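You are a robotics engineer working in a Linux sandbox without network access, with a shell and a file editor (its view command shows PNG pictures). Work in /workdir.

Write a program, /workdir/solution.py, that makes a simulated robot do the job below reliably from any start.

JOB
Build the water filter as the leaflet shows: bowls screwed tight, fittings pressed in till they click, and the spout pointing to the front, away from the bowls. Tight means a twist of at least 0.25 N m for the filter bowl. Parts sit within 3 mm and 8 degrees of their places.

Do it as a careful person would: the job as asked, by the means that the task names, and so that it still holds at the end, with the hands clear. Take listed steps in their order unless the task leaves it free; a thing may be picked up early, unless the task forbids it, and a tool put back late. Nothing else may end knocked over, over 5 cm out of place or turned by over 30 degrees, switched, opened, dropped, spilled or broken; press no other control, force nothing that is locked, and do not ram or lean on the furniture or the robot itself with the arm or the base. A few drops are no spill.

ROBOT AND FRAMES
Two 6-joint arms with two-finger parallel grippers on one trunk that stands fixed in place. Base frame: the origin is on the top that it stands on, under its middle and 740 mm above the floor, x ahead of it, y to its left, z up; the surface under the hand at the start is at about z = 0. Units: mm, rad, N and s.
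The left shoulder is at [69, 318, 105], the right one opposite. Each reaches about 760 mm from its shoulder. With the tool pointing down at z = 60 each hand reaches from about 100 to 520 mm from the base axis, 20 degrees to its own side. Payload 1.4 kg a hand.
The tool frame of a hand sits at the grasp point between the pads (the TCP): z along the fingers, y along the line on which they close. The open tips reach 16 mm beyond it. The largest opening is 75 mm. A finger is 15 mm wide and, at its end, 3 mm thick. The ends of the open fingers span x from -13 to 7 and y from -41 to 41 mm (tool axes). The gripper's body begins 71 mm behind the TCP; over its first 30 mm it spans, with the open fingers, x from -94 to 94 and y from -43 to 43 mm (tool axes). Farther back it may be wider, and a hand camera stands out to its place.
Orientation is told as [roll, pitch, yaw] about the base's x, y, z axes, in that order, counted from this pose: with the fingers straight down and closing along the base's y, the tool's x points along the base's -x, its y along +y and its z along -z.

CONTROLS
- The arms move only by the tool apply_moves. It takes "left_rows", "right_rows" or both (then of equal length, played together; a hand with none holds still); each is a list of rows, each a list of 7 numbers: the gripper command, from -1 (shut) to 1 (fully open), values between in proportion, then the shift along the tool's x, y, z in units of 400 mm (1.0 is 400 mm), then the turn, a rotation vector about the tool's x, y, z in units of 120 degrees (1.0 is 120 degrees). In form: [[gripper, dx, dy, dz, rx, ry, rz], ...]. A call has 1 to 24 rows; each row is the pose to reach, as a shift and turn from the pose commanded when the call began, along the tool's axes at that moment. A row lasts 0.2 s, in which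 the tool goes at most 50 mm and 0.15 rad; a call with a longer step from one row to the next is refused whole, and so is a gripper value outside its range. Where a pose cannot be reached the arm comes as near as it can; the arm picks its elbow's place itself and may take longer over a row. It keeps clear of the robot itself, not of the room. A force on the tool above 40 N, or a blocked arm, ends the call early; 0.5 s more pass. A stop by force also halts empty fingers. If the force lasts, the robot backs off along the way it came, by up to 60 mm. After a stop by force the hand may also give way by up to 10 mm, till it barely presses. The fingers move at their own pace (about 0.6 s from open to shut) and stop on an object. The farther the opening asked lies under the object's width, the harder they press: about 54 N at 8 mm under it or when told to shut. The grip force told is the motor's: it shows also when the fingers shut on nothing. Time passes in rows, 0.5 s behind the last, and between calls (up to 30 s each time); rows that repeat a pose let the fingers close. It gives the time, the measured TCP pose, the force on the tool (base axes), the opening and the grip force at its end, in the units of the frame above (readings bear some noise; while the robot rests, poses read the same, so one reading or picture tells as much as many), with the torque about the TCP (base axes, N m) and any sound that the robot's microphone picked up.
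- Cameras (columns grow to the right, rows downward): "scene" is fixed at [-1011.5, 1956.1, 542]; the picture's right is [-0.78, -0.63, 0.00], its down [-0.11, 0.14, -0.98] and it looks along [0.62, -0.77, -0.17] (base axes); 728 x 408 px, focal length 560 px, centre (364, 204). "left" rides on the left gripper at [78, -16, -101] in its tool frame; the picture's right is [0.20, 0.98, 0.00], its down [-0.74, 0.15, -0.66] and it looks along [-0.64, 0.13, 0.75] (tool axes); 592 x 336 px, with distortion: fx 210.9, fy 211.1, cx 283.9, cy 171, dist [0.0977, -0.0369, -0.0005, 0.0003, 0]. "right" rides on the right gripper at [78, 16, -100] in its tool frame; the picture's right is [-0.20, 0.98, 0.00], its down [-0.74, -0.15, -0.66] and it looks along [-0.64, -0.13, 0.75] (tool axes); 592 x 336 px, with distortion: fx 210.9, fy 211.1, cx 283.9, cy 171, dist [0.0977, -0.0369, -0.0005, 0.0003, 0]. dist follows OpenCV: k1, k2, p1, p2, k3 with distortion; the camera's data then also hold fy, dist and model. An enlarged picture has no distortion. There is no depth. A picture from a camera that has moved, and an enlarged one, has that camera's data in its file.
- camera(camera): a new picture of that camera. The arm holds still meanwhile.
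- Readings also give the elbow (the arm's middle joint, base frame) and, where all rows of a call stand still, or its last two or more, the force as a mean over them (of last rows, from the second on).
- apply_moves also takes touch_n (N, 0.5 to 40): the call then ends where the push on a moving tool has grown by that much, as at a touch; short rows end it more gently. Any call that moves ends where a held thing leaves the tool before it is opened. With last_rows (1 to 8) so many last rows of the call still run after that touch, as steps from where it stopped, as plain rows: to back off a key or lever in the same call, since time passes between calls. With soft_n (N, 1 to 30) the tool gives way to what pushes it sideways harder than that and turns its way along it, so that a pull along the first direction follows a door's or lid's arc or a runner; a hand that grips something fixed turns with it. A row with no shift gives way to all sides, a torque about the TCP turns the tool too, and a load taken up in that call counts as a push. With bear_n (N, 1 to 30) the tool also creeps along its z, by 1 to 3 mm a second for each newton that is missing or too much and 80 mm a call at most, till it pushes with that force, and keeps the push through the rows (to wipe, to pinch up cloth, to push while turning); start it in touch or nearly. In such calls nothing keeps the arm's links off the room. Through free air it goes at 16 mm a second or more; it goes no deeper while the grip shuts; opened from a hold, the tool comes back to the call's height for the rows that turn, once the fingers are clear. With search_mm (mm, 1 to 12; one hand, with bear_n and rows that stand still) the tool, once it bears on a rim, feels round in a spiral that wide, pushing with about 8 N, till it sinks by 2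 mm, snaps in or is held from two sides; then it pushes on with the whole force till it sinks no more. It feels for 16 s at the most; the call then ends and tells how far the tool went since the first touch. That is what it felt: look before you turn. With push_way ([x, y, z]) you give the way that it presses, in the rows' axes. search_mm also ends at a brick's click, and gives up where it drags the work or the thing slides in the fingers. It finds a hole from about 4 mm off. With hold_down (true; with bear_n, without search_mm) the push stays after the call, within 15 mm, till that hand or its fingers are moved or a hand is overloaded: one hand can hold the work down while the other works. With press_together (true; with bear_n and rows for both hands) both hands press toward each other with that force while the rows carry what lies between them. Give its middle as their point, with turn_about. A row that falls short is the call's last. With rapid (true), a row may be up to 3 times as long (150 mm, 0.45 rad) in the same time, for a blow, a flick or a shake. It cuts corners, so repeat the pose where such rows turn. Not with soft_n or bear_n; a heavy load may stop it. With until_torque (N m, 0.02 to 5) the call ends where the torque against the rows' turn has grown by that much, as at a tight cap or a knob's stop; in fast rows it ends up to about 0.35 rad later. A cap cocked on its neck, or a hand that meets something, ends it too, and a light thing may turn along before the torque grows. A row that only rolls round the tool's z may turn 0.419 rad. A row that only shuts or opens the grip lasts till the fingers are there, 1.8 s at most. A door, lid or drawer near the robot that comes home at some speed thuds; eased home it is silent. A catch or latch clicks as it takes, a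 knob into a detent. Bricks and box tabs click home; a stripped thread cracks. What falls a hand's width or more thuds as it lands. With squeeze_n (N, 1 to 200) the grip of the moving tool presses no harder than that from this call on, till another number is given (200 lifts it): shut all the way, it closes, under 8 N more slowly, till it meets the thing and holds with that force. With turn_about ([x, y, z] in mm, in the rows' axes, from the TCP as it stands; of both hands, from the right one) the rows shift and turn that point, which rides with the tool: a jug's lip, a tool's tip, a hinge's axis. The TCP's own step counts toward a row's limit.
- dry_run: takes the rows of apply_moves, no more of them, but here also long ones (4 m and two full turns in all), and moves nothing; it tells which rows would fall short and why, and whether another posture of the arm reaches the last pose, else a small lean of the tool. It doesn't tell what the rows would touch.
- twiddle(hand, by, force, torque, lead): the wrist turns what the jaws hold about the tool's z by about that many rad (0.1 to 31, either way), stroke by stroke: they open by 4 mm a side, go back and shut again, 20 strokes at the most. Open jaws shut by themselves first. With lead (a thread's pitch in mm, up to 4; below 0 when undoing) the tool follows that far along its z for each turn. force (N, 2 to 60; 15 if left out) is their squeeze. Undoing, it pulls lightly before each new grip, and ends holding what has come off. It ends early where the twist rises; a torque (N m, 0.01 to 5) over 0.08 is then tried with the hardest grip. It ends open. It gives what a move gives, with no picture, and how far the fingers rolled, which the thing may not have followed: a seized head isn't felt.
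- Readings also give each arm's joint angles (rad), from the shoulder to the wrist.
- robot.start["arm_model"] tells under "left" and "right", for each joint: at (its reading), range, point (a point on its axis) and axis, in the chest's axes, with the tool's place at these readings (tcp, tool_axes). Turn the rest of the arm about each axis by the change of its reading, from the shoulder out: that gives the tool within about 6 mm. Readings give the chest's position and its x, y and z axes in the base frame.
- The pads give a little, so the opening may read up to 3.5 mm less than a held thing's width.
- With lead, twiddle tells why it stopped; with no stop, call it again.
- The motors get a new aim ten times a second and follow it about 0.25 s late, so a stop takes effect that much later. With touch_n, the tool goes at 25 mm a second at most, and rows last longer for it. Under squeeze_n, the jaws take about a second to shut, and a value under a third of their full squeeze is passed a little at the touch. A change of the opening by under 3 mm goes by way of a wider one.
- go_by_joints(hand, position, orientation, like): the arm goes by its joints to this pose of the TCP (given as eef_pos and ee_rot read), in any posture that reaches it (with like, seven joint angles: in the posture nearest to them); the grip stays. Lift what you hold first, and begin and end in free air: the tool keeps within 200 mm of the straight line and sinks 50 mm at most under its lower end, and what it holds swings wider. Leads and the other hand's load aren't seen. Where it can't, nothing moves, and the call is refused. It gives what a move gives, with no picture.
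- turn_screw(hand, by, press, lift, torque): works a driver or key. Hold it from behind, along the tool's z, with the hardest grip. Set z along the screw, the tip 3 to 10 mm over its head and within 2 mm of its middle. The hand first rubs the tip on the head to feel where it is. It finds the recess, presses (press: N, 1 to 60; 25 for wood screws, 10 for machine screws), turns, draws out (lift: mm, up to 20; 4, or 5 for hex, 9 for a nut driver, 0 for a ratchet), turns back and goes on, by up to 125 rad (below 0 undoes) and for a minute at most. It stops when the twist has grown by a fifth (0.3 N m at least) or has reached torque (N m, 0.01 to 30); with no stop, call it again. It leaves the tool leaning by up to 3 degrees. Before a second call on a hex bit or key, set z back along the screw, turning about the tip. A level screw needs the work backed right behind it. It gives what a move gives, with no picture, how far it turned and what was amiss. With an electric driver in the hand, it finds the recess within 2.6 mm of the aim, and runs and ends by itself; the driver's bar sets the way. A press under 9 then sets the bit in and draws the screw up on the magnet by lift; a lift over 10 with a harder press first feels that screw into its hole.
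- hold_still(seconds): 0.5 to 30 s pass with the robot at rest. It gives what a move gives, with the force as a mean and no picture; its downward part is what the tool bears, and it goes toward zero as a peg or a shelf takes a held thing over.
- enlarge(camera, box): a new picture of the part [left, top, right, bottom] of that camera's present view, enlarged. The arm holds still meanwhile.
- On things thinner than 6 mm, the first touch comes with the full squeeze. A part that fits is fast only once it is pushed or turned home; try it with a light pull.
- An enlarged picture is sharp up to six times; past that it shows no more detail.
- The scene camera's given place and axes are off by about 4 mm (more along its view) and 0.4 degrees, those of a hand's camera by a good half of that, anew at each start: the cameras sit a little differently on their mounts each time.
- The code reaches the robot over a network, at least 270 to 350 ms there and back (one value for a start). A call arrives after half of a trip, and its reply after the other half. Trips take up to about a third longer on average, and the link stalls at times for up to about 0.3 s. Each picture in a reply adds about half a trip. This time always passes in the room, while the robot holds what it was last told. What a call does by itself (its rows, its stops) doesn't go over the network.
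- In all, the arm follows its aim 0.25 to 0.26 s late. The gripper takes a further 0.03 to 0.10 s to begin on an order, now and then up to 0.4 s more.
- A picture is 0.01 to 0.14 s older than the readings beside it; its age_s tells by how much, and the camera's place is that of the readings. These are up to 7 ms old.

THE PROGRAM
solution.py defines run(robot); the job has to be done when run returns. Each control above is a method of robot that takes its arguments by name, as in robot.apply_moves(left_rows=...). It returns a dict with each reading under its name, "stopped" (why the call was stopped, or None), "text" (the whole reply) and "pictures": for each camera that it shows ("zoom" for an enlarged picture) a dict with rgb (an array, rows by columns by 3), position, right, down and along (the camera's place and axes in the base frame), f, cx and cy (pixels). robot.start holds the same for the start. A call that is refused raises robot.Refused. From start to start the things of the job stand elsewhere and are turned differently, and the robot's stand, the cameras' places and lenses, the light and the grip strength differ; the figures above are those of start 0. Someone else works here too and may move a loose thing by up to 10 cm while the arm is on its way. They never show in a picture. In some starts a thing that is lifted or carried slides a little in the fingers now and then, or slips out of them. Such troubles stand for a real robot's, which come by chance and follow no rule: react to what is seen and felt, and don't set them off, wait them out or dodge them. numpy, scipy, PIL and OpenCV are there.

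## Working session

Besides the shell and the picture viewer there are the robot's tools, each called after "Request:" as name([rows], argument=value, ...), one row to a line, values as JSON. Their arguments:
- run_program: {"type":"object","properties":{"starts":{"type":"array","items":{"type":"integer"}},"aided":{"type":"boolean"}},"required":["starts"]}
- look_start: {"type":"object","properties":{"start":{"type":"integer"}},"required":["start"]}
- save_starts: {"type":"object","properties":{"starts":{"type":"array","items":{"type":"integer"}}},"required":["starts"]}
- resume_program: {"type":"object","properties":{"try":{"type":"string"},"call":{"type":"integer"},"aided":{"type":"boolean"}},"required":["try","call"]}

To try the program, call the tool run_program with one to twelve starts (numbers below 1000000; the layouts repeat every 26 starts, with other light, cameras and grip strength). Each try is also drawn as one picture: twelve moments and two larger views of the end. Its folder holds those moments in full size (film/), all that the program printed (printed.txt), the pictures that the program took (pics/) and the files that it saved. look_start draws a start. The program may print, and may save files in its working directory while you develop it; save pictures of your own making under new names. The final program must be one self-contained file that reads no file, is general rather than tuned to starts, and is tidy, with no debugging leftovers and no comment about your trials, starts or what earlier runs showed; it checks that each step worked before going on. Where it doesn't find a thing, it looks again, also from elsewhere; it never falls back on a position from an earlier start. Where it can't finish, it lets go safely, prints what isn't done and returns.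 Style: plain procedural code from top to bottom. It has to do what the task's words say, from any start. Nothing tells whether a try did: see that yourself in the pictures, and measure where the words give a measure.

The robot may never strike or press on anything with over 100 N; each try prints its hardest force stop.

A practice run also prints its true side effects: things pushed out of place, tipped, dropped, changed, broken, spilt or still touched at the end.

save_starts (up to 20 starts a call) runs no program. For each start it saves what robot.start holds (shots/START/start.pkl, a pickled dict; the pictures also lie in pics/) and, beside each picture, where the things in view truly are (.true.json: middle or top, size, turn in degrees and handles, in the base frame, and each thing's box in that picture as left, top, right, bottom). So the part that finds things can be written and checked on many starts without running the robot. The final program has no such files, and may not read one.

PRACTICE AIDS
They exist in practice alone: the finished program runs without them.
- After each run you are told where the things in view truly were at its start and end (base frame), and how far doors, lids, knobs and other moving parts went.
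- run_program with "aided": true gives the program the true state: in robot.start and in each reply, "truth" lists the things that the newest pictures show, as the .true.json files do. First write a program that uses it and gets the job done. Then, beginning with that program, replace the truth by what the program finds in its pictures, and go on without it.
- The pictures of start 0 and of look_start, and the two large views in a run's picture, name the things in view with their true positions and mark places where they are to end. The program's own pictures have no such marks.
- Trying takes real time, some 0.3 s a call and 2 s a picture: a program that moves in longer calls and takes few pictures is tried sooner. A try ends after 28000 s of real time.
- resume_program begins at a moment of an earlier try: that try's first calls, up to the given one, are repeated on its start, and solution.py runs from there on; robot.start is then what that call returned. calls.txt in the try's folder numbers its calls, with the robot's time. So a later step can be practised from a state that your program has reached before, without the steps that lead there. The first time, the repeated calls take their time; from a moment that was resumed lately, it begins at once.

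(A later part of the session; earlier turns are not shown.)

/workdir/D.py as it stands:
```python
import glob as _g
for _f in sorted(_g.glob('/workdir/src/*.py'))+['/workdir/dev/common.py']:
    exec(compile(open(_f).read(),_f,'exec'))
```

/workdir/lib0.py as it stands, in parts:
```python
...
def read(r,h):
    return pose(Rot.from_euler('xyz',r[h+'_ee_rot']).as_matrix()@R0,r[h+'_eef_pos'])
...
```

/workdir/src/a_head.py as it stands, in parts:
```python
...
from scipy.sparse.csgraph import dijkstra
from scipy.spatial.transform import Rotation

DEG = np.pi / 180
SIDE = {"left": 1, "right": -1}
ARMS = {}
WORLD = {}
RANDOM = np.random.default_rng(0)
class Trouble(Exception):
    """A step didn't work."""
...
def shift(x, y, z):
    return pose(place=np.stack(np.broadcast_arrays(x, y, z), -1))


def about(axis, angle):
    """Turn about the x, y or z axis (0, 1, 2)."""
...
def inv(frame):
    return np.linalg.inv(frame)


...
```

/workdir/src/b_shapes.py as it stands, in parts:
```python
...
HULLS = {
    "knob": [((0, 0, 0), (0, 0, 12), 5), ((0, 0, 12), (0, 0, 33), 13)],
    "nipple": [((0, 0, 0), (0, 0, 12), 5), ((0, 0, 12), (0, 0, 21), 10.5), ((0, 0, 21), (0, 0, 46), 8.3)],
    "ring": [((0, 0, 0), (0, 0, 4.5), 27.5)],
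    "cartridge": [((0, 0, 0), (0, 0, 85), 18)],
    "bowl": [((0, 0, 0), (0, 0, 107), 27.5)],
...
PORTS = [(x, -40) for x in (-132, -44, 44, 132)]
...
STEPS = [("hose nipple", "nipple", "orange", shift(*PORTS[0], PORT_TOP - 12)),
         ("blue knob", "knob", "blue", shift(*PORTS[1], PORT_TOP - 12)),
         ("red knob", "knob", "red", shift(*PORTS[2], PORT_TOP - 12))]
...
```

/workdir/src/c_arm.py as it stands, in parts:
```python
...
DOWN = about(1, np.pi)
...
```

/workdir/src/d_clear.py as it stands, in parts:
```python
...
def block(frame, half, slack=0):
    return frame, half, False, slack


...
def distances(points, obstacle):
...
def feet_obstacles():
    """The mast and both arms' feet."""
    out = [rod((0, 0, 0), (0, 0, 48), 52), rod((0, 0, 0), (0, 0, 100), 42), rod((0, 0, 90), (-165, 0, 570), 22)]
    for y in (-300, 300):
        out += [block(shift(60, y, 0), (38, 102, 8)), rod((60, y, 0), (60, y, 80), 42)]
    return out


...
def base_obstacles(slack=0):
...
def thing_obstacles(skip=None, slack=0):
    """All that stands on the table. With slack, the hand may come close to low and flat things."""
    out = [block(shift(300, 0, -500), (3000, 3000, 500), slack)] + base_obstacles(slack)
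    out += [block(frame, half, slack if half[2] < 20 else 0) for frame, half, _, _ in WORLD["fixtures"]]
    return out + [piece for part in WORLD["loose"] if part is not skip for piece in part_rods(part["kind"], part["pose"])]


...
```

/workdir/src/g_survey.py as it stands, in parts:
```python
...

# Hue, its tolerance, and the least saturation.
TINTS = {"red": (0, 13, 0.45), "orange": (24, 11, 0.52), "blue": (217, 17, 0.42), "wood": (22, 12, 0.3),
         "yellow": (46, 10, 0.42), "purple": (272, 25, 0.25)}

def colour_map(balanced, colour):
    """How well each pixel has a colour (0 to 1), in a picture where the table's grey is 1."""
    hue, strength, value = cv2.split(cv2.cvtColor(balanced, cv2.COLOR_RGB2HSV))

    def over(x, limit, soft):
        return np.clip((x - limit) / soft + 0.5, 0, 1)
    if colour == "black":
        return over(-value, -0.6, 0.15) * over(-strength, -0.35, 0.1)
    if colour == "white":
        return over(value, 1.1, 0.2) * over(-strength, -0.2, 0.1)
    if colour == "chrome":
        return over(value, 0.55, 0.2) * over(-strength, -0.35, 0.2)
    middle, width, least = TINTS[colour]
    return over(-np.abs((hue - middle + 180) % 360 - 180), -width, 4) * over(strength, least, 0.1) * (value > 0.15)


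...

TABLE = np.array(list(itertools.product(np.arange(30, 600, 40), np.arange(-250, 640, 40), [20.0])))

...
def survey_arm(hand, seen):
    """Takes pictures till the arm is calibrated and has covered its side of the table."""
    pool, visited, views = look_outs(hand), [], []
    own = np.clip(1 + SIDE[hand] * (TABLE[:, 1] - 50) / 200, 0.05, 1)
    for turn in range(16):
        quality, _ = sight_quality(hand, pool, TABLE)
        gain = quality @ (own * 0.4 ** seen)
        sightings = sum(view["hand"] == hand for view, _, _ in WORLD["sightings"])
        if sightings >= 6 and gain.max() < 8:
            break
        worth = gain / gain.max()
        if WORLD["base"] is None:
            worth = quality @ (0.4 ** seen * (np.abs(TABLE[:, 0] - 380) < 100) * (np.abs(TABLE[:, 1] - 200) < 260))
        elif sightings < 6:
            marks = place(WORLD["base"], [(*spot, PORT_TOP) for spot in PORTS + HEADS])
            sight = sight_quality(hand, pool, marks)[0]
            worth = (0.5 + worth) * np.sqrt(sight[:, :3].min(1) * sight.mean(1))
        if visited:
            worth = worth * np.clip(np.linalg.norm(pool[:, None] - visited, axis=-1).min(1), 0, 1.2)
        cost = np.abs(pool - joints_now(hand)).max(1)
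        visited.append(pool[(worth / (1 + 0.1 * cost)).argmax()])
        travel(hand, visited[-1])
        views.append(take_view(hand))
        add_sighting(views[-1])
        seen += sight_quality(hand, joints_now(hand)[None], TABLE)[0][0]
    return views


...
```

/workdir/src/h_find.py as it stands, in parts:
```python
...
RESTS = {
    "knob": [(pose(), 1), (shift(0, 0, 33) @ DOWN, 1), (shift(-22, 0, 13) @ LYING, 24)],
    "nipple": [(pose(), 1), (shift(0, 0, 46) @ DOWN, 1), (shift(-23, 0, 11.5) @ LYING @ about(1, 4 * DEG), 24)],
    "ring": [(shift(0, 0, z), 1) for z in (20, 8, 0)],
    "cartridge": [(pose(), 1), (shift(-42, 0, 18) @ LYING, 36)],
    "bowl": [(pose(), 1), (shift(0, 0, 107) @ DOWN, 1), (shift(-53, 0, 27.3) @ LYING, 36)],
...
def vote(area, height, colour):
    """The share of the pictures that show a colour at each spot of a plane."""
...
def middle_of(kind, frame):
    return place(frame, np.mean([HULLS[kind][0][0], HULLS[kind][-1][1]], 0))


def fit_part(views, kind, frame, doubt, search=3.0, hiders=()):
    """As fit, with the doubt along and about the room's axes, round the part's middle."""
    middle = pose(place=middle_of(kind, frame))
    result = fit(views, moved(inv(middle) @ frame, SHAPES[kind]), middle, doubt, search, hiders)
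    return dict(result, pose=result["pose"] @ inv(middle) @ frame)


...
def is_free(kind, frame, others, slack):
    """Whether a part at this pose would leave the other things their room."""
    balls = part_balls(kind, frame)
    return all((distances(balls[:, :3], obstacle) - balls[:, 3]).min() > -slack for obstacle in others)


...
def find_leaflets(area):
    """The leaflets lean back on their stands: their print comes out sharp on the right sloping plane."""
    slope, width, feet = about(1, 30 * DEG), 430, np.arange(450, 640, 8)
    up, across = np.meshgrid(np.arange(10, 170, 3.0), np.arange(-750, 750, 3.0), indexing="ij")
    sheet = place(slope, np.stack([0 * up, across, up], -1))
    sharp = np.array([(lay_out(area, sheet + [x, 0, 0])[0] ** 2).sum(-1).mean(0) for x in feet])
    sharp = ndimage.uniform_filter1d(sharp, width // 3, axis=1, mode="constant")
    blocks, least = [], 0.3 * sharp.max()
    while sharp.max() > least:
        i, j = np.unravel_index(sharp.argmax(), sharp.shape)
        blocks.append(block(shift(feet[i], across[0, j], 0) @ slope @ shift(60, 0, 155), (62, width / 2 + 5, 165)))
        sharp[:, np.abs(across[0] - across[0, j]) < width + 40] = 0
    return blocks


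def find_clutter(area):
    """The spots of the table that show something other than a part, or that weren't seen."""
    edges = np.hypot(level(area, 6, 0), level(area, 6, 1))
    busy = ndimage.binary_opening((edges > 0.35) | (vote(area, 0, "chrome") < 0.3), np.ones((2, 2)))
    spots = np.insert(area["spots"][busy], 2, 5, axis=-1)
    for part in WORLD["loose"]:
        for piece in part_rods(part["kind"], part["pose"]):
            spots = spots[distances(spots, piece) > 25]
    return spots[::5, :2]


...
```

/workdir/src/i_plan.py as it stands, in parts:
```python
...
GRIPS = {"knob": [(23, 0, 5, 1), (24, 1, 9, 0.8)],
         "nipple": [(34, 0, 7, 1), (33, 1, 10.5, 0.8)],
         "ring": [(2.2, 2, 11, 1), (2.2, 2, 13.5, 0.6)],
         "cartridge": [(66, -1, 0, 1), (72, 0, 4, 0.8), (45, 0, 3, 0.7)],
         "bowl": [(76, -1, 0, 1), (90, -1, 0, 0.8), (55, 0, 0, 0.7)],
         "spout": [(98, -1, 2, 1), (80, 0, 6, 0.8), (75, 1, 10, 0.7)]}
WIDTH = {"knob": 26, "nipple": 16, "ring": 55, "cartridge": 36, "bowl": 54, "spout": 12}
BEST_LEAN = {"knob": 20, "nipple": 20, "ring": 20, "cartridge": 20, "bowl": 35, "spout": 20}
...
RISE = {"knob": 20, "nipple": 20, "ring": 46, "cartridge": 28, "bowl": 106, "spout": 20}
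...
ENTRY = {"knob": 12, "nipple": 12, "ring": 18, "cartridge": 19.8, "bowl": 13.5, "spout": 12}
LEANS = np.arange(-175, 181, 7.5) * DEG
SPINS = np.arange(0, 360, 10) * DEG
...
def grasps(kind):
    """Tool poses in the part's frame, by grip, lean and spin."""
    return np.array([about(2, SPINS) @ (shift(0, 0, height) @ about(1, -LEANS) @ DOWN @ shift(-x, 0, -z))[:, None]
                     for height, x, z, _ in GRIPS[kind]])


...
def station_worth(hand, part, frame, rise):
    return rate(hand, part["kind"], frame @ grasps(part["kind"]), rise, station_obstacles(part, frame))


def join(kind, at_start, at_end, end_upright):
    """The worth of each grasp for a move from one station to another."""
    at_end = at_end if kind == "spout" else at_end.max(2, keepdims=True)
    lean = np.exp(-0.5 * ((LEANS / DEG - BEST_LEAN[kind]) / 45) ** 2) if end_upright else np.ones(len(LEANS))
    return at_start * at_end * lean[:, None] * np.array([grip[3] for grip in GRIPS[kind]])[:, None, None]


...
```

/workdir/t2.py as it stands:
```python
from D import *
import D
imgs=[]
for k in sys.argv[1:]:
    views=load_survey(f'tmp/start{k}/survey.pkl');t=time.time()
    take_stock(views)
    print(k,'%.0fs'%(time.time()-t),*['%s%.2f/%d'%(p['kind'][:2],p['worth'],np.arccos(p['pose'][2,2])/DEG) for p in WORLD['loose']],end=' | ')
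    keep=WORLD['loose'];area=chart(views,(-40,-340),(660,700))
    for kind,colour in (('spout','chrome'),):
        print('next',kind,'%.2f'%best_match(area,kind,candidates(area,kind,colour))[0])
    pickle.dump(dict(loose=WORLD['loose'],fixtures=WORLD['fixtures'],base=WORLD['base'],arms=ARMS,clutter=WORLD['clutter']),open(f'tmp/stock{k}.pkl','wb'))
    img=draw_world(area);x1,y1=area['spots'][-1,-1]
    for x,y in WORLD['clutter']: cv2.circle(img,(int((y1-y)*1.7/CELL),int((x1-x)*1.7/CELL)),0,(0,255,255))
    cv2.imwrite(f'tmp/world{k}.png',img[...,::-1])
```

View /workdir/tmp/g.png

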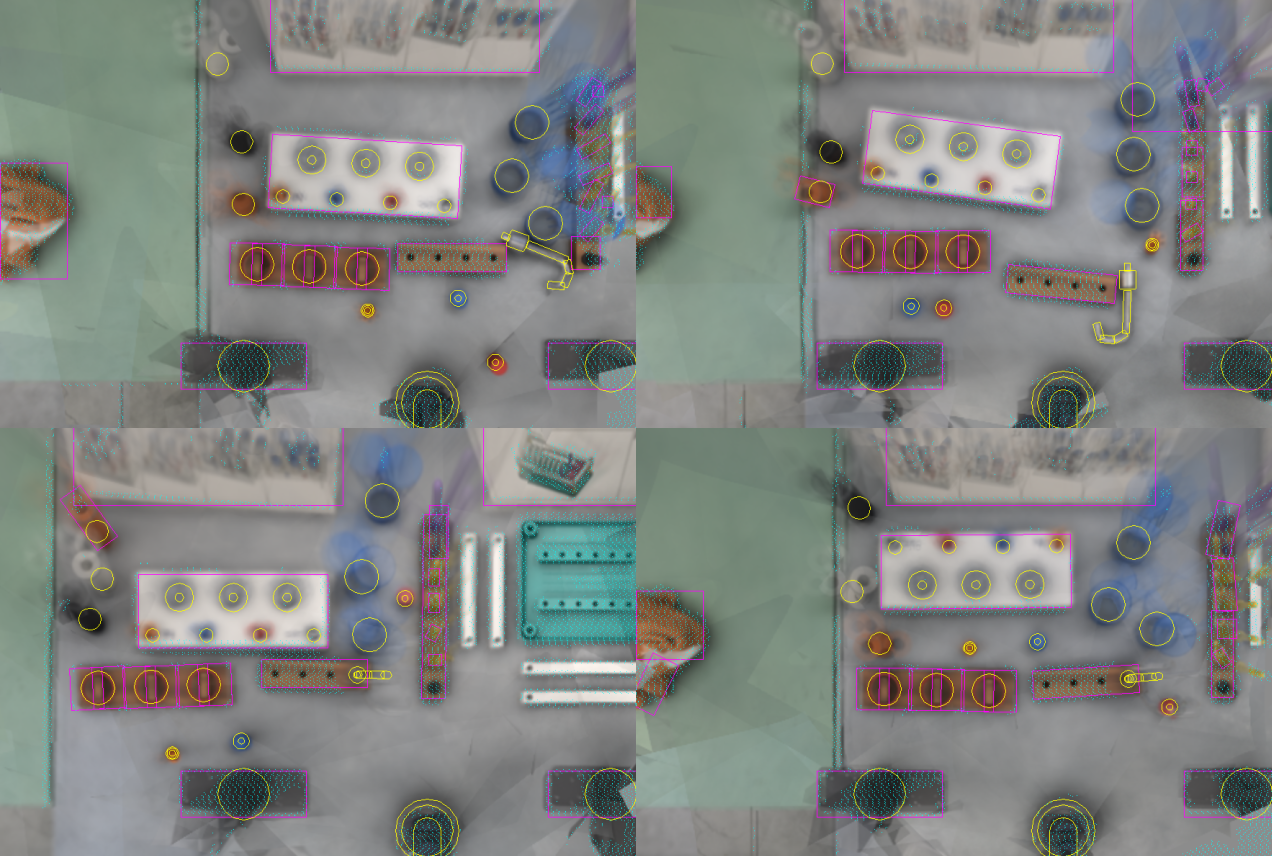

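```bash
cd /workdir && python3 - <<'EOF'
p='src/h_find.py';s=open(p).read()
s=s.replace('''        blocks.append(block(shift(feet[i], across[0, j], 0) @ slope @ shift(60, 0, 155), (62, width / 2 + 5, 165)))
''','''        stands = [block(shift(x, across[0, j], 0) @ slope @ shift(60, 0, 155), (62, width / 2 + 5, 165)) for x in feet[i:]]
        blocks += [stand for stand in stands
                   if all(is_free(part["kind"], part["pose"], [stand], 3) for part in WORLD["loose"])][:1]
''')
s=s.replace('''(vote(area, 0, "chrome") < 0.3)''','''(vote(area, 0, "grey") < 0.3)''')
open(p,'w').write(s)
p='src/f_see.py';s=open(p).read()
s=s.replace('''    if colour == "chrome":
        return over(value, 0.55, 0.2) * over(-strength, -0.35, 0.2)
''','''    if colour == "chrome":
        return over(value, 0.55, 0.2) * over(-strength, -0.35, 0.2)
    if colour == "grey":
        return over(value, 0.55, 0.2) * over(-strength, -0.15, 0.06)
''')
open(p,'w').write(s)

p='src/i_plan.py';s=open(p).read()
a=s.index('def join(')
s=s[:a]+'''def seat_worth(hand, part, seat):
    """The worth of each grasp at the seat. A ring is let go a little above it; a bowl needs room to turn."""
    kind = part["kind"]
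    worth = station_worth(hand, part, WORLD["base"] @ seat @ shift(0, 0, RING_DROP * (kind == "ring")), RISE[kind])
    strokes = (5, 8, 11, 14) if kind == "bowl" else (1, 3)
    return np.mean([ndimage.minimum_filter1d(worth, size, mode="wrap") for size in strokes], 0)


def join(kind, at_start, at_end, to_seat):
    """The worth of each grasp for a move from one station to another."""
    at_end = at_end if kind == "spout" else at_end.max(2, keepdims=True)
    lean = np.exp(-0.5 * ((LEANS / DEG - BEST_LEAN[kind]) / 45) ** 2) if to_seat else np.ones(len(LEANS))
    return at_start * at_end * lean[:, None] * np.array([grip[3] for grip in GRIPS[kind]])[:, None, None]


def best_plan(part, hand, worth, station=None):
    """A plan: the part, the hand, the best of the grasps, and where to lay the part down if not at its seat."""
    worth = worth * RANDOM.lognormal(0, WORLD["variety"], worth.shape)
    return {"worth": worth.max(), "part": part, "hand": hand, "station": station,
            "grasp": grasps(part["kind"])[np.unravel_index(worth.argmax(), worth.shape)]}


def best_of(plans):
    return max(plans, key=lambda plan: plan["worth"], default={"worth": 0.0})


def direct_plan(part, at_seat):
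    """The best way to take a part straight to its seat. Both ends of a lying cartridge are alike."""
    plans = []
    for _ in range(2 if part["kind"] == "cartridge" and abs(part["pose"][2, 2]) < 0.5 else 1):
        if plans:
            part["pose"] = upended(part["kind"], part["pose"])
        plans += [dict(best_plan(part, hand, join(part["kind"], station_worth(hand, part, part["pose"], 25),
                                                  at_seat[hand], True)), pose=part["pose"]) for hand in SIDE]
    part["pose"] = best_of(plans)["pose"]
    return best_of(plans)


def free_stations(part):
    """Poses in which a part can be laid down on the bare table, away from everything and in easy reach."""
    spots = np.array(list(itertools.product(np.arange(120, 481, 15), np.arange(-300, 601, 15), [25.0])))
    room = np.min([distances(spots, thing) for thing in thing_obstacles(part)[1:] + feet_obstacles()], 0)
    room = np.minimum(room, KDTree(WORLD["clutter"]).query(spots[:, :2])[0])
    reach = np.hypot(spots[:, 0] - 60, np.abs(spots[:, 1]) - 300)
    worth = np.minimum(room, 120) - 0.2 * np.abs(reach - 320) - 1000 * (room < FOOTPRINT[part["kind"]] + 10)
    stations = []
    for _ in range(4):
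        best = worth.argmax()
        for rest, headings in STEADY_RESTS[part["kind"]] if worth[best] > -500 else ():
            stations += [shift(*spots[best, :2], 0) @ about(2, turn * DEG) @ rest
                         for turn in range(0, 360, 30 if headings > 1 else 360)]
        worth[np.linalg.norm(spots - spots[best], axis=1) < 130] = -1000
    return stations


def detour_plan(part, at_seat):
    """The best way to lay a part down so that it can be taken to its seat from there."""
    kind, best = part["kind"], {"worth": 0.0}
    at_start = {hand: station_worth(hand, part, part["pose"], 25) for hand in SIDE}
    for station in free_stations(part) if any(worth.any() for worth in at_start.values()) else ():
        there = {hand: station_worth(hand, part, station, 25) for hand in SIDE}
        onward = max(join(kind, there[hand], at_seat[hand], True).max() for hand in SIDE)
        for hand in SIDE:
            worth = join(kind, at_start[hand], there[hand], False)
            best = best_of([best, best_plan(part, hand, worth * onward / (worth + onward + 1e-9), station)])
    return best


def plan_step(kind, colour, seat):
    """The next move for a step: a part straight to its seat, else by a detour, else a neighbour out of the way."""
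    parts = [part for part in WORLD["loose"] if (part["kind"], part["colour"]) == (kind, colour)]
    if not parts:
        raise Trouble(f"no {colour} {kind} was found")
    parts = [part for part in parts if is_started(part["pose"], kind, seat)] or parts
    at_seat = {hand: seat_worth(hand, parts[0], seat) for hand in SIDE}
    plan = best_of(direct_plan(part, at_seat) for part in parts)
    if plan["worth"] < 0.12:
        plan = best_of([plan] + [detour_plan(part, at_seat) for part in parts])
    if plan["worth"] < 0.03:
        def gap(other):
            return np.linalg.norm(middle_of(kind, parts[0]["pose"]) - middle_of(other["kind"], other["pose"]))
        for other in sorted((other for other in WORLD["loose"] if 0 < gap(other) < 150), key=gap):
            aside = detour_plan(other, dict.fromkeys(SIDE, np.ones(grasps(other["kind"]).shape[:3])))
            if aside["worth"] > 0.05:
                return aside
    if plan["worth"] == 0:
        raise Trouble(f"there is no way to take the {kind}")
    return plan


def is_started(frame, kind, seat):
    """Whether a part at this pose has entered its seat."""
    local = inv(WORLD["base"] @ seat) @ frame
    return np.hypot(*local[:2, 3]) < 7 and local[2, 3] < ENTRY[kind] + 1 and local[2, 2] > 0.95


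'''
s=s.replace('''LEANS = np''','''RING_DROP = 6
# The radius of table that a part needs to be laid down.
FOOTPRINT = {"knob": 30, "nipple": 30, "ring": 35, "cartridge": 45, "bowl": 50, "spout": 75}
STEADY_RESTS = {kind: [RESTS[kind][k] for k in rests] for kind, rests in {
    "knob": [2], "nipple": [2], "ring": [2], "cartridge": [0, 1], "bowl": [0, 2], "spout": [1, 2]}.items()}
LEANS = np''')
open(p,'w').write(s)
p='src/a_head.py';s=open(p).read()
s=s.replace("from scipy.spatial.transform","from scipy.spatial import KDTree\nfrom scipy.spatial.transform")
open(p,'w').write(s)
p='src/h_find.py';s=open(p).read()
s=s.replace('''def fit_part(''','''def upended(kind, frame):
    return frame @ shift(0, 0, HULLS[kind][-1][1][2]) @ DOWN


def fit_part(''')
open(p,'w').write(s)
EOF
cat > t3.py <<'EOF'
from D import *
for k in sys.argv[1:]:
    d=pickle.load(open(f'tmp/stock{k}.pkl','rb'));ARMS.update(d.pop('arms'));WORLD.update(d,fitted=[],variety=0);o=[];t=time.time()
    for name,kind,colour,seat in STEPS:
        for n in range(5):
            try: p=plan_step(kind,colour,seat)
            except Trouble as e: o.append(kind[:2]+'FAIL');break
            g=p['grasp'];txt='%s%.2f%s%d'%(p['part']['kind'][:2],p['worth'],p['hand'][0],np.arccos(-g[2,2])/DEG)
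            if p['station'] is None: o.append(txt);WORLD['loose']=[q for q in WORLD['loose'] if q is not p['part']];break
            o.append(txt+'->(%d,%d,%d)'%(*middle_of(p['part']['kind'],p['station'])[:2],np.arccos(p['station'][2,2])/DEG));p['part']['pose']=p['station']
        WORLD['fitted'].append(dict(kind=kind,seat=seat))
    print(k,'%.0fs'%(time.time()-t),*o)
EOF
(python3 t2.py 3 9 12 14 1 >/dev/null; python3 t3.py 3 9 12 14 1) > tmp/a.txt 2>&1 & (python3 t2.py 25 0 2 4 22 >/dev/null; python3 t3.py 25 0 2 4 22) > tmp/b.txt 2>&1; wait; cat tmp/a.txt tmp/b.txt
```

```text
Traceback (most recent call last):
  File "/workdir/t2.py", line 6, in <module>
    take_stock(views)
    ~~~~~~~~~~^^^^^^^
  File "/workdir/src/h_find.py", line 270, in take_stock
    WORLD["clutter"] = find_clutter(area)
                       ~~~~~~~~~~~~^^^^^^
  File "/workdir/src/h_find.py", line 230, in find_clutter
    busy = ndimage.binary_opening((edges > 0.35) | (vote(area, 0, "grey") < 0.3), np.ones((2, 2)))
                                                    ~~~~^^^^^^^^^^^^^^^^^
  File "/workdir/src/h_find.py", line 38, in vote
    votes = votes + weight[..., 0] * pick(colour_map(view["balanced"], colour), pixels)
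                                          ~~~~~~~~~~^^^^^^^^^^^^^^^^^^^^^^^^^^
  File "/workdir/src/g_survey.py", line 20, in colour_map
    middle, width, least = TINTS[colour]
                           ~~~~~^^^^^^^^
KeyError: 'grey'
3 25s ni0.73l12 kn0.82l19 kn0.82r19 ri0.66l12 ri0.66l12 ri0.60l12 ca0.82l19 ca0.82l19 ca0.81r27 bo0.54l50 bo0.42r50 bo0.55r50 sp0.03l95->(299,481,94) sp0.04l72
9 18s ni0.74l12 kn0.82l19 kn0.82r19 ri0.66l12 ri0.66l12 ri0.66l19 ca0.81l27 ca0.82l19 ca0.81l27 bo0.57l50 bo0.38r57 bo0.58r42 sp0.03l125->(133,469,94) sp0.04l72
12 15s ni0.62l42 kn0.72r42 kn0.82l19 ri0.66l19 ri0.66l19 ri0.66l19 ca0.81l27 ca0.80l27 ca0.81l27 bo0.55l42 bo0.30l42 bo0.34r57 sp0.03l72
14 10s ni0.74l12 kn0.17l130->(169,597,90) kn0.34l65 kn0.82l19 ri0.66l12 ri0.66l12 ri0.66l12 ca0.82l19 ca0.82l19 ca0.80l27 bo0.55l42 bo0.36l35 bo0.29l42 sp0.29r50
1 7s ni0.74l12 kn0.82l19 kn0.82l19 ri0.66l12 ri0.66l19 ri0.64l27 ca0.81l27 ca0.81l27 ca0.78l27 bo0.55l42 bo0.26l42 bo0.46r65 sp0.71r27
Traceback (most recent call last):
  File "/workdir/t2.py", line 6, in <module>
    take_stock(views)
    ~~~~~~~~~~^^^^^^^
  File "/workdir/src/h_find.py", line 270, in take_stock
    WORLD["clutter"] = find_clutter(area)
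                       ~~~~~~~~~~~~^^^^^^
  File "/workdir/src/h_find.py", line 230, in find_clutter
    busy = ndimage.binary_opening((edges > 0.35) | (vote(area, 0, "grey") < 0.3), np.ones((2, 2)))
                                                    ~~~~^^^^^^^^^^^^^^^^^
  File "/workdir/src/h_find.py", line 38, in vote
    votes = votes + weight[..., 0] * pick(colour_map(view["balanced"], colour), pixels)
                                          ~~~~~~~~~~^^^^^^^^^^^^^^^^^^^^^^^^^^
  File "/workdir/src/g_survey.py", line 20, in colour_map
    middle, width, least = TINTS[colour]
                           ~~~~~^^^^^^^^
KeyError: 'grey'
25 19s ni0.66l12 kn0.43l4 bo0.42r35->(135,75,0) kn0.34l42 ri0.66l12 ri0.66l12 ri0.61l12 ca0.81l27 ca0.81l27 ca0.81l27 bo0.53l42 bo0.33l42 bo0.34l35 sp0.11r72
0 11s ni0.74l12 kn0.40l17 kn0.82l19 ri0.66l12 ri0.66l12 ri0.66l12 ca0.82l19 ca0.82l19 ca0.82l19 bo0.55l35 bo0.38l35 bo0.36l35 sp0.11r72
2 11s ni0.70r27 kn0.81l19 kn0.82l19 ri0.66l19 ri0.66l19 ri0.66l12 ca0.81l27 ca0.81l27 ca0.81l27 bo0.40r50 bo0.51l42 bo0.02r17->(120,-90,0) bo0.45l50 sp0.76l27
4 8s ni0.62r42 kn0.82l19 kn0.82l19 ri0.66l12 ri0.66l12 ri0.66l12 ca0.81l27 ca0.82l19 ca0.82l19 bo0.58r42 bo0.52l42 bo0.54l42 sp0.76l27
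22 6s ni0.70l27 kn0.82l19 kn0.66l50 ri0.66l19 ri0.66l12 ri0.66l12 ca0.81l27 ca0.81l27 ca0.81l27 bo0.52r50 bo0.42l35 bo0.36l42 sp0.76l27
```

```bash
cd /workdir && python3 - <<'EOF'
p='src/g_survey.py';s=open(p).read()
def rep(a,b):
    global s
    assert a in s,a
    s=s.replace(a,b)
rep('''# Hue, its tolerance, and the least saturation.
TINTS = {"red": (0, 13, 0.45), "orange": (24, 11, 0.52), "blue": (217, 17, 0.42), "wood": (22, 12, 0.3),
         "yellow": (46, 10, 0.42), "purple": (272, 25, 0.25)}''','''# Hue, its tolerance, and the least and greatest saturation.
TINTS = {"red": (0, 13, 0.45, 2), "orange": (24, 11, 0.52, 2), "blue": (217, 17, 0.42, 2),
         "wood": (22, 12, 0.3, 0.7), "yellow": (46, 10, 0.42, 2), "purple": (272, 25, 0.25, 2)}''')
rep('''    middle, width, least = TINTS[colour]
    return over(-np.abs((hue - middle + 180) % 360 - 180), -width, 4) * over(strength, least, 0.1) * (value > 0.15)''','''    if colour == "grey":
        return over(value, 0.55, 0.2) * over(-strength, -0.15, 0.06)
    middle, width, least, most = TINTS[colour]
    return (over(-np.abs((hue - middle + 180) % 360 - 180), -width, 4) * over(strength, least, 0.1)
            * over(-strength, -most, 0.1) * (value > 0.15))''')
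rep("np.arange(-250, 640, 40)","np.arange(-290, 640, 40)")
rep("gain.max() < 8","gain.max() < 6")
open(p,'w').write(s)
EOF
cat > rep.py <<'EOF'
def edit(p,*pairs):
    s=open(p).read()
    for a,b in zip(pairs[::2],pairs[1::2]):
        assert s.count(a)==1,(s.count(a),a)
        s=s.replace(a,b)
    open(p,'w').write(s)
EOF
cat > t7.py <<'EOF'
from D import *
d=pickle.load(open(f'tmp/stock{sys.argv[1]}.pkl','rb'));ARMS.update(d.pop('arms'));WORLD.update(d,variety=0)
WORLD['fitted']=[dict(kind=k,seat=s) for _,k,_,s in STEPS[:12]];WORLD['loose']=[p for p in WORLD['loose'] if p['kind']=='spout'];part=WORLD['loose'][0]
def show(tag,w):
    for g in range(len(w)): print(tag,g,''.join('%2s'%('.' if x==0 else min(9,int(x*10))) for x in w[g].max(1)))
print('      ',''.join('%2d'%(abs(l/DEG)//10%10) for l in LEANS))
for h in SIDE:
    w=seat_worth(h,part,STEPS[12][3]);show('se0 '+h[0],w[:,:,0:1]);show('s18 '+h[0],w[:,:,18:19])
    show('now '+h[0],station_worth(h,part,part['pose'],25))
show('any  ',np.max([station_worth(h,part,s,25) for h in SIDE for s in free_stations(part)[:48]],0))
EOF
python3 t7.py 3
```

```text
        7 6 6 5 4 3 3 2 1 0 0 9 8 7 7 6 5 4 4 3 2 1 1 0 0 1 2 2 3 4 5 5 6 7 8 8 9 0 1 1 2 3 4 4 5 6 7 7
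se0 l 0  . . . . . . . . . . . . . . . . . . . . . . . . . . . . . . . . . . . . . . . . . . . . . . . .
se0 l 1  . . . . . . . . . . . . . . . . . . . . . . . . . . . . . . . . . . . . . . . . . . . . . . . .
se0 l 2  . . . . . . . . . . . . . . . . . . . . . . . . . . . . . . . . . . . . . . . . . . . . . . . .
s18 l 0  . . . . . . . . . . . . . . . . . . . . . . . . . . . . . . . . . . . . . . . . . . . . . . . .
s18 l 1  . . . . . . . . . . . . . . . . . . . . . . . . . . . . . . . . . . . . . . . . . . . . . . . .
s18 l 2  . . . . . . . . . . . . . . . . . . . . . . . . . . . . . . . . . . . . . . . . . . . . . . . .
now l 0  . . . . . . . . . . . . . . . . . . . . . . . . . . . . . . . . . . . . . . . . . . . . . . . .
now l 1  . . . . . . . . . . . . . . . . . . . . . . . . . . . . . . . . . . . . . . . . . . . . . . . .
now l 2  . . . . . . 2 3 4 4 4 4 3 3 2 2 1 . . . . . . . . . . . . . . . 2 3 3 4 4 4 3 3 2 2 1 . . . . .
se0 r 0  . . . . . . . . . . . . . . . . . . . . . . . . . . . . . . . . . . . . . . . . . . . . . . . .
se0 r 1  . . . . . . . . . . . . . . . . . . . . . . . . . . . . . . . . . . . . . . . . . . . . . . . .
se0 r 2  . . . . . . . . . . . . . . . . . . . . . . . . . . . . . . . . . . . . . . . . . . . . . . . .
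s18 r 0  . . . . . . . . . . . . . . . . . . . . . . . . . . . . . . . . . . . . . . . . . . . . . . . .
s18 r 1  . . . . . . . . . . . . . . . . . . . . . . . . . . . . . . . . . . . . . . . . . . . . . . . .
s18 r 2  . . . . . . . . . . . . . . . . . . . . . . . . . . . . . . . . 1 0 . . . . . . . . . . . . . .
now r 0  . . . . . . . . . . . . . . . . . . . . . . . . . . . . . . . . . . . . . . . . . . . . . . . .
now r 1  . . . . . . 1 2 2 2 2 2 1 . . . . . . . . . . . . . . . . . . . . . . . . . . . . . . . . . . .
now r 2  . . . . . . 2 3 5 5 6 6 5 5 5 5 4 . . . . . . . . . . . . . . . 3 3 2 0 . . . . . . . . . . . .
any   0  . . . . . . . . . . . . . . . . . . . . . . . . . . . . . . . . . . . . . . . . . . . . . . . .
any   1  . . . . . . 5 5 5 5 5 5 4 4 3 3 3 4 . . . . . . . . . . . . . 2 4 5 5 5 5 4 4 4 3 3 4 0 . . . .
any   2  . . . . . . 5 5 6 7 7 7 7 7 6 6 6 6 3 . . . . . . . . . . . . 5 7 7 7 7 7 7 7 6 6 6 6 5 . . . .
```

```bash
cd /workdir && python3 - <<'EOF'
from rep import edit
edit('src/i_plan.py',
'''"spout": [(98, -1, 2, 1), (80, 0, 6, 0.8), (75, 1, 10, 0.7)]}''','''"spout": [(95, -1, 2, 1), (78, 0, 5, 0.9), (78, 1, 9.5, 0.7), (60, 1, 8.5, 0.8)]}''',
'''def detour_plan(part, at_seat):
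    """The best way to lay a part down so that it can be taken to its seat from there."""''','''def port_stations(seat):
    """The spout can wait in its port, not yet pressed in, with any heading that clears the bowls."""
    frames = WORLD["base"] @ seat @ about(2, np.arange(15, 360, 15) * DEG)
    return [frame for frame in frames if is_free("spout", frame @ shift(0, 0, 2), base_obstacles()[len(PORTS) + 1:], -8)]


def detour_plan(part, at_seat, stations):
    """The best way to put a part down so that it can be taken to its seat from there."""''',
'''for station in free_stations(part) if any(''','''for station in stations if any(''',
'''        plan = best_of([plan] + [detour_plan(part, at_seat) for part in parts])
''','''        plan = best_of([plan] + [detour_plan(part, at_seat, free_stations(part)) for part in parts if kind != "spout"])
    if plan["worth"] < 0.12 and kind == "spout":
        plan = best_of([plan, detour_plan(parts[0], at_seat, port_stations(seat))])
''',
'''np.ones(grasps(other["kind"]).shape[:3])))''','''np.ones(grasps(other["kind"]).shape[:3])), free_stations(other))''')
EOF
(python3 t2.py 3 9 12 14 1 >/dev/null; python3 t3.py 3 9 12 14) > tmp/a.txt 2>&1 & (python3 t2.py 25 0 2 4 22 >/dev/null; python3 t3.py 25 0 2) > tmp/b.txt 2>&1; wait; cat tmp/a.txt tmp/b.txt | sed 's/ri0[^ ]* //g; s/ca0[^ ]* //g'
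```

```text
3 15s ni0.73l12 kn0.82l19 kn0.82r19 bo0.54l50 bo0.42r50 bo0.55r50 sp0.23r62->(285,-60,0) sp0.65r35
9 15s ni0.74l12 kn0.82l19 kn0.82r19 bo0.57l50 bo0.38r57 bo0.58r42 sp0.21r62->(313,-52,0) sp0.63r35
12 12s ni0.62l42 kn0.72r42 kn0.82l19 bo0.55l42 bo0.30l42 bo0.53r72 sp0.21l72->(313,37,0) sp0.62l42
14 11s ni0.74l12 kn0.17l130->(169,597,90) kn0.34l65 kn0.82l19 bo0.55l42 bo0.36l35 bo0.40r72 sp0.30r42
25 19s ni0.66l12 kn0.43l4 bo0.42r35->(135,75,0) kn0.34l42 bo0.53l42 bo0.33l42 bo0.34l35 sp0.31r42->(296,171,0) sp0.50l42
0 12s ni0.74l12 kn0.40l17 kn0.82l19 bo0.55l35 bo0.38l35 bo0.36l35 sp0.28l39->(396,181,0) sp0.74l27
2 6s ni0.70r27 kn0.81l19 kn0.82l19 bo0.40r50 bo0.51l42 bo0.45l57 sp0.76l27
```

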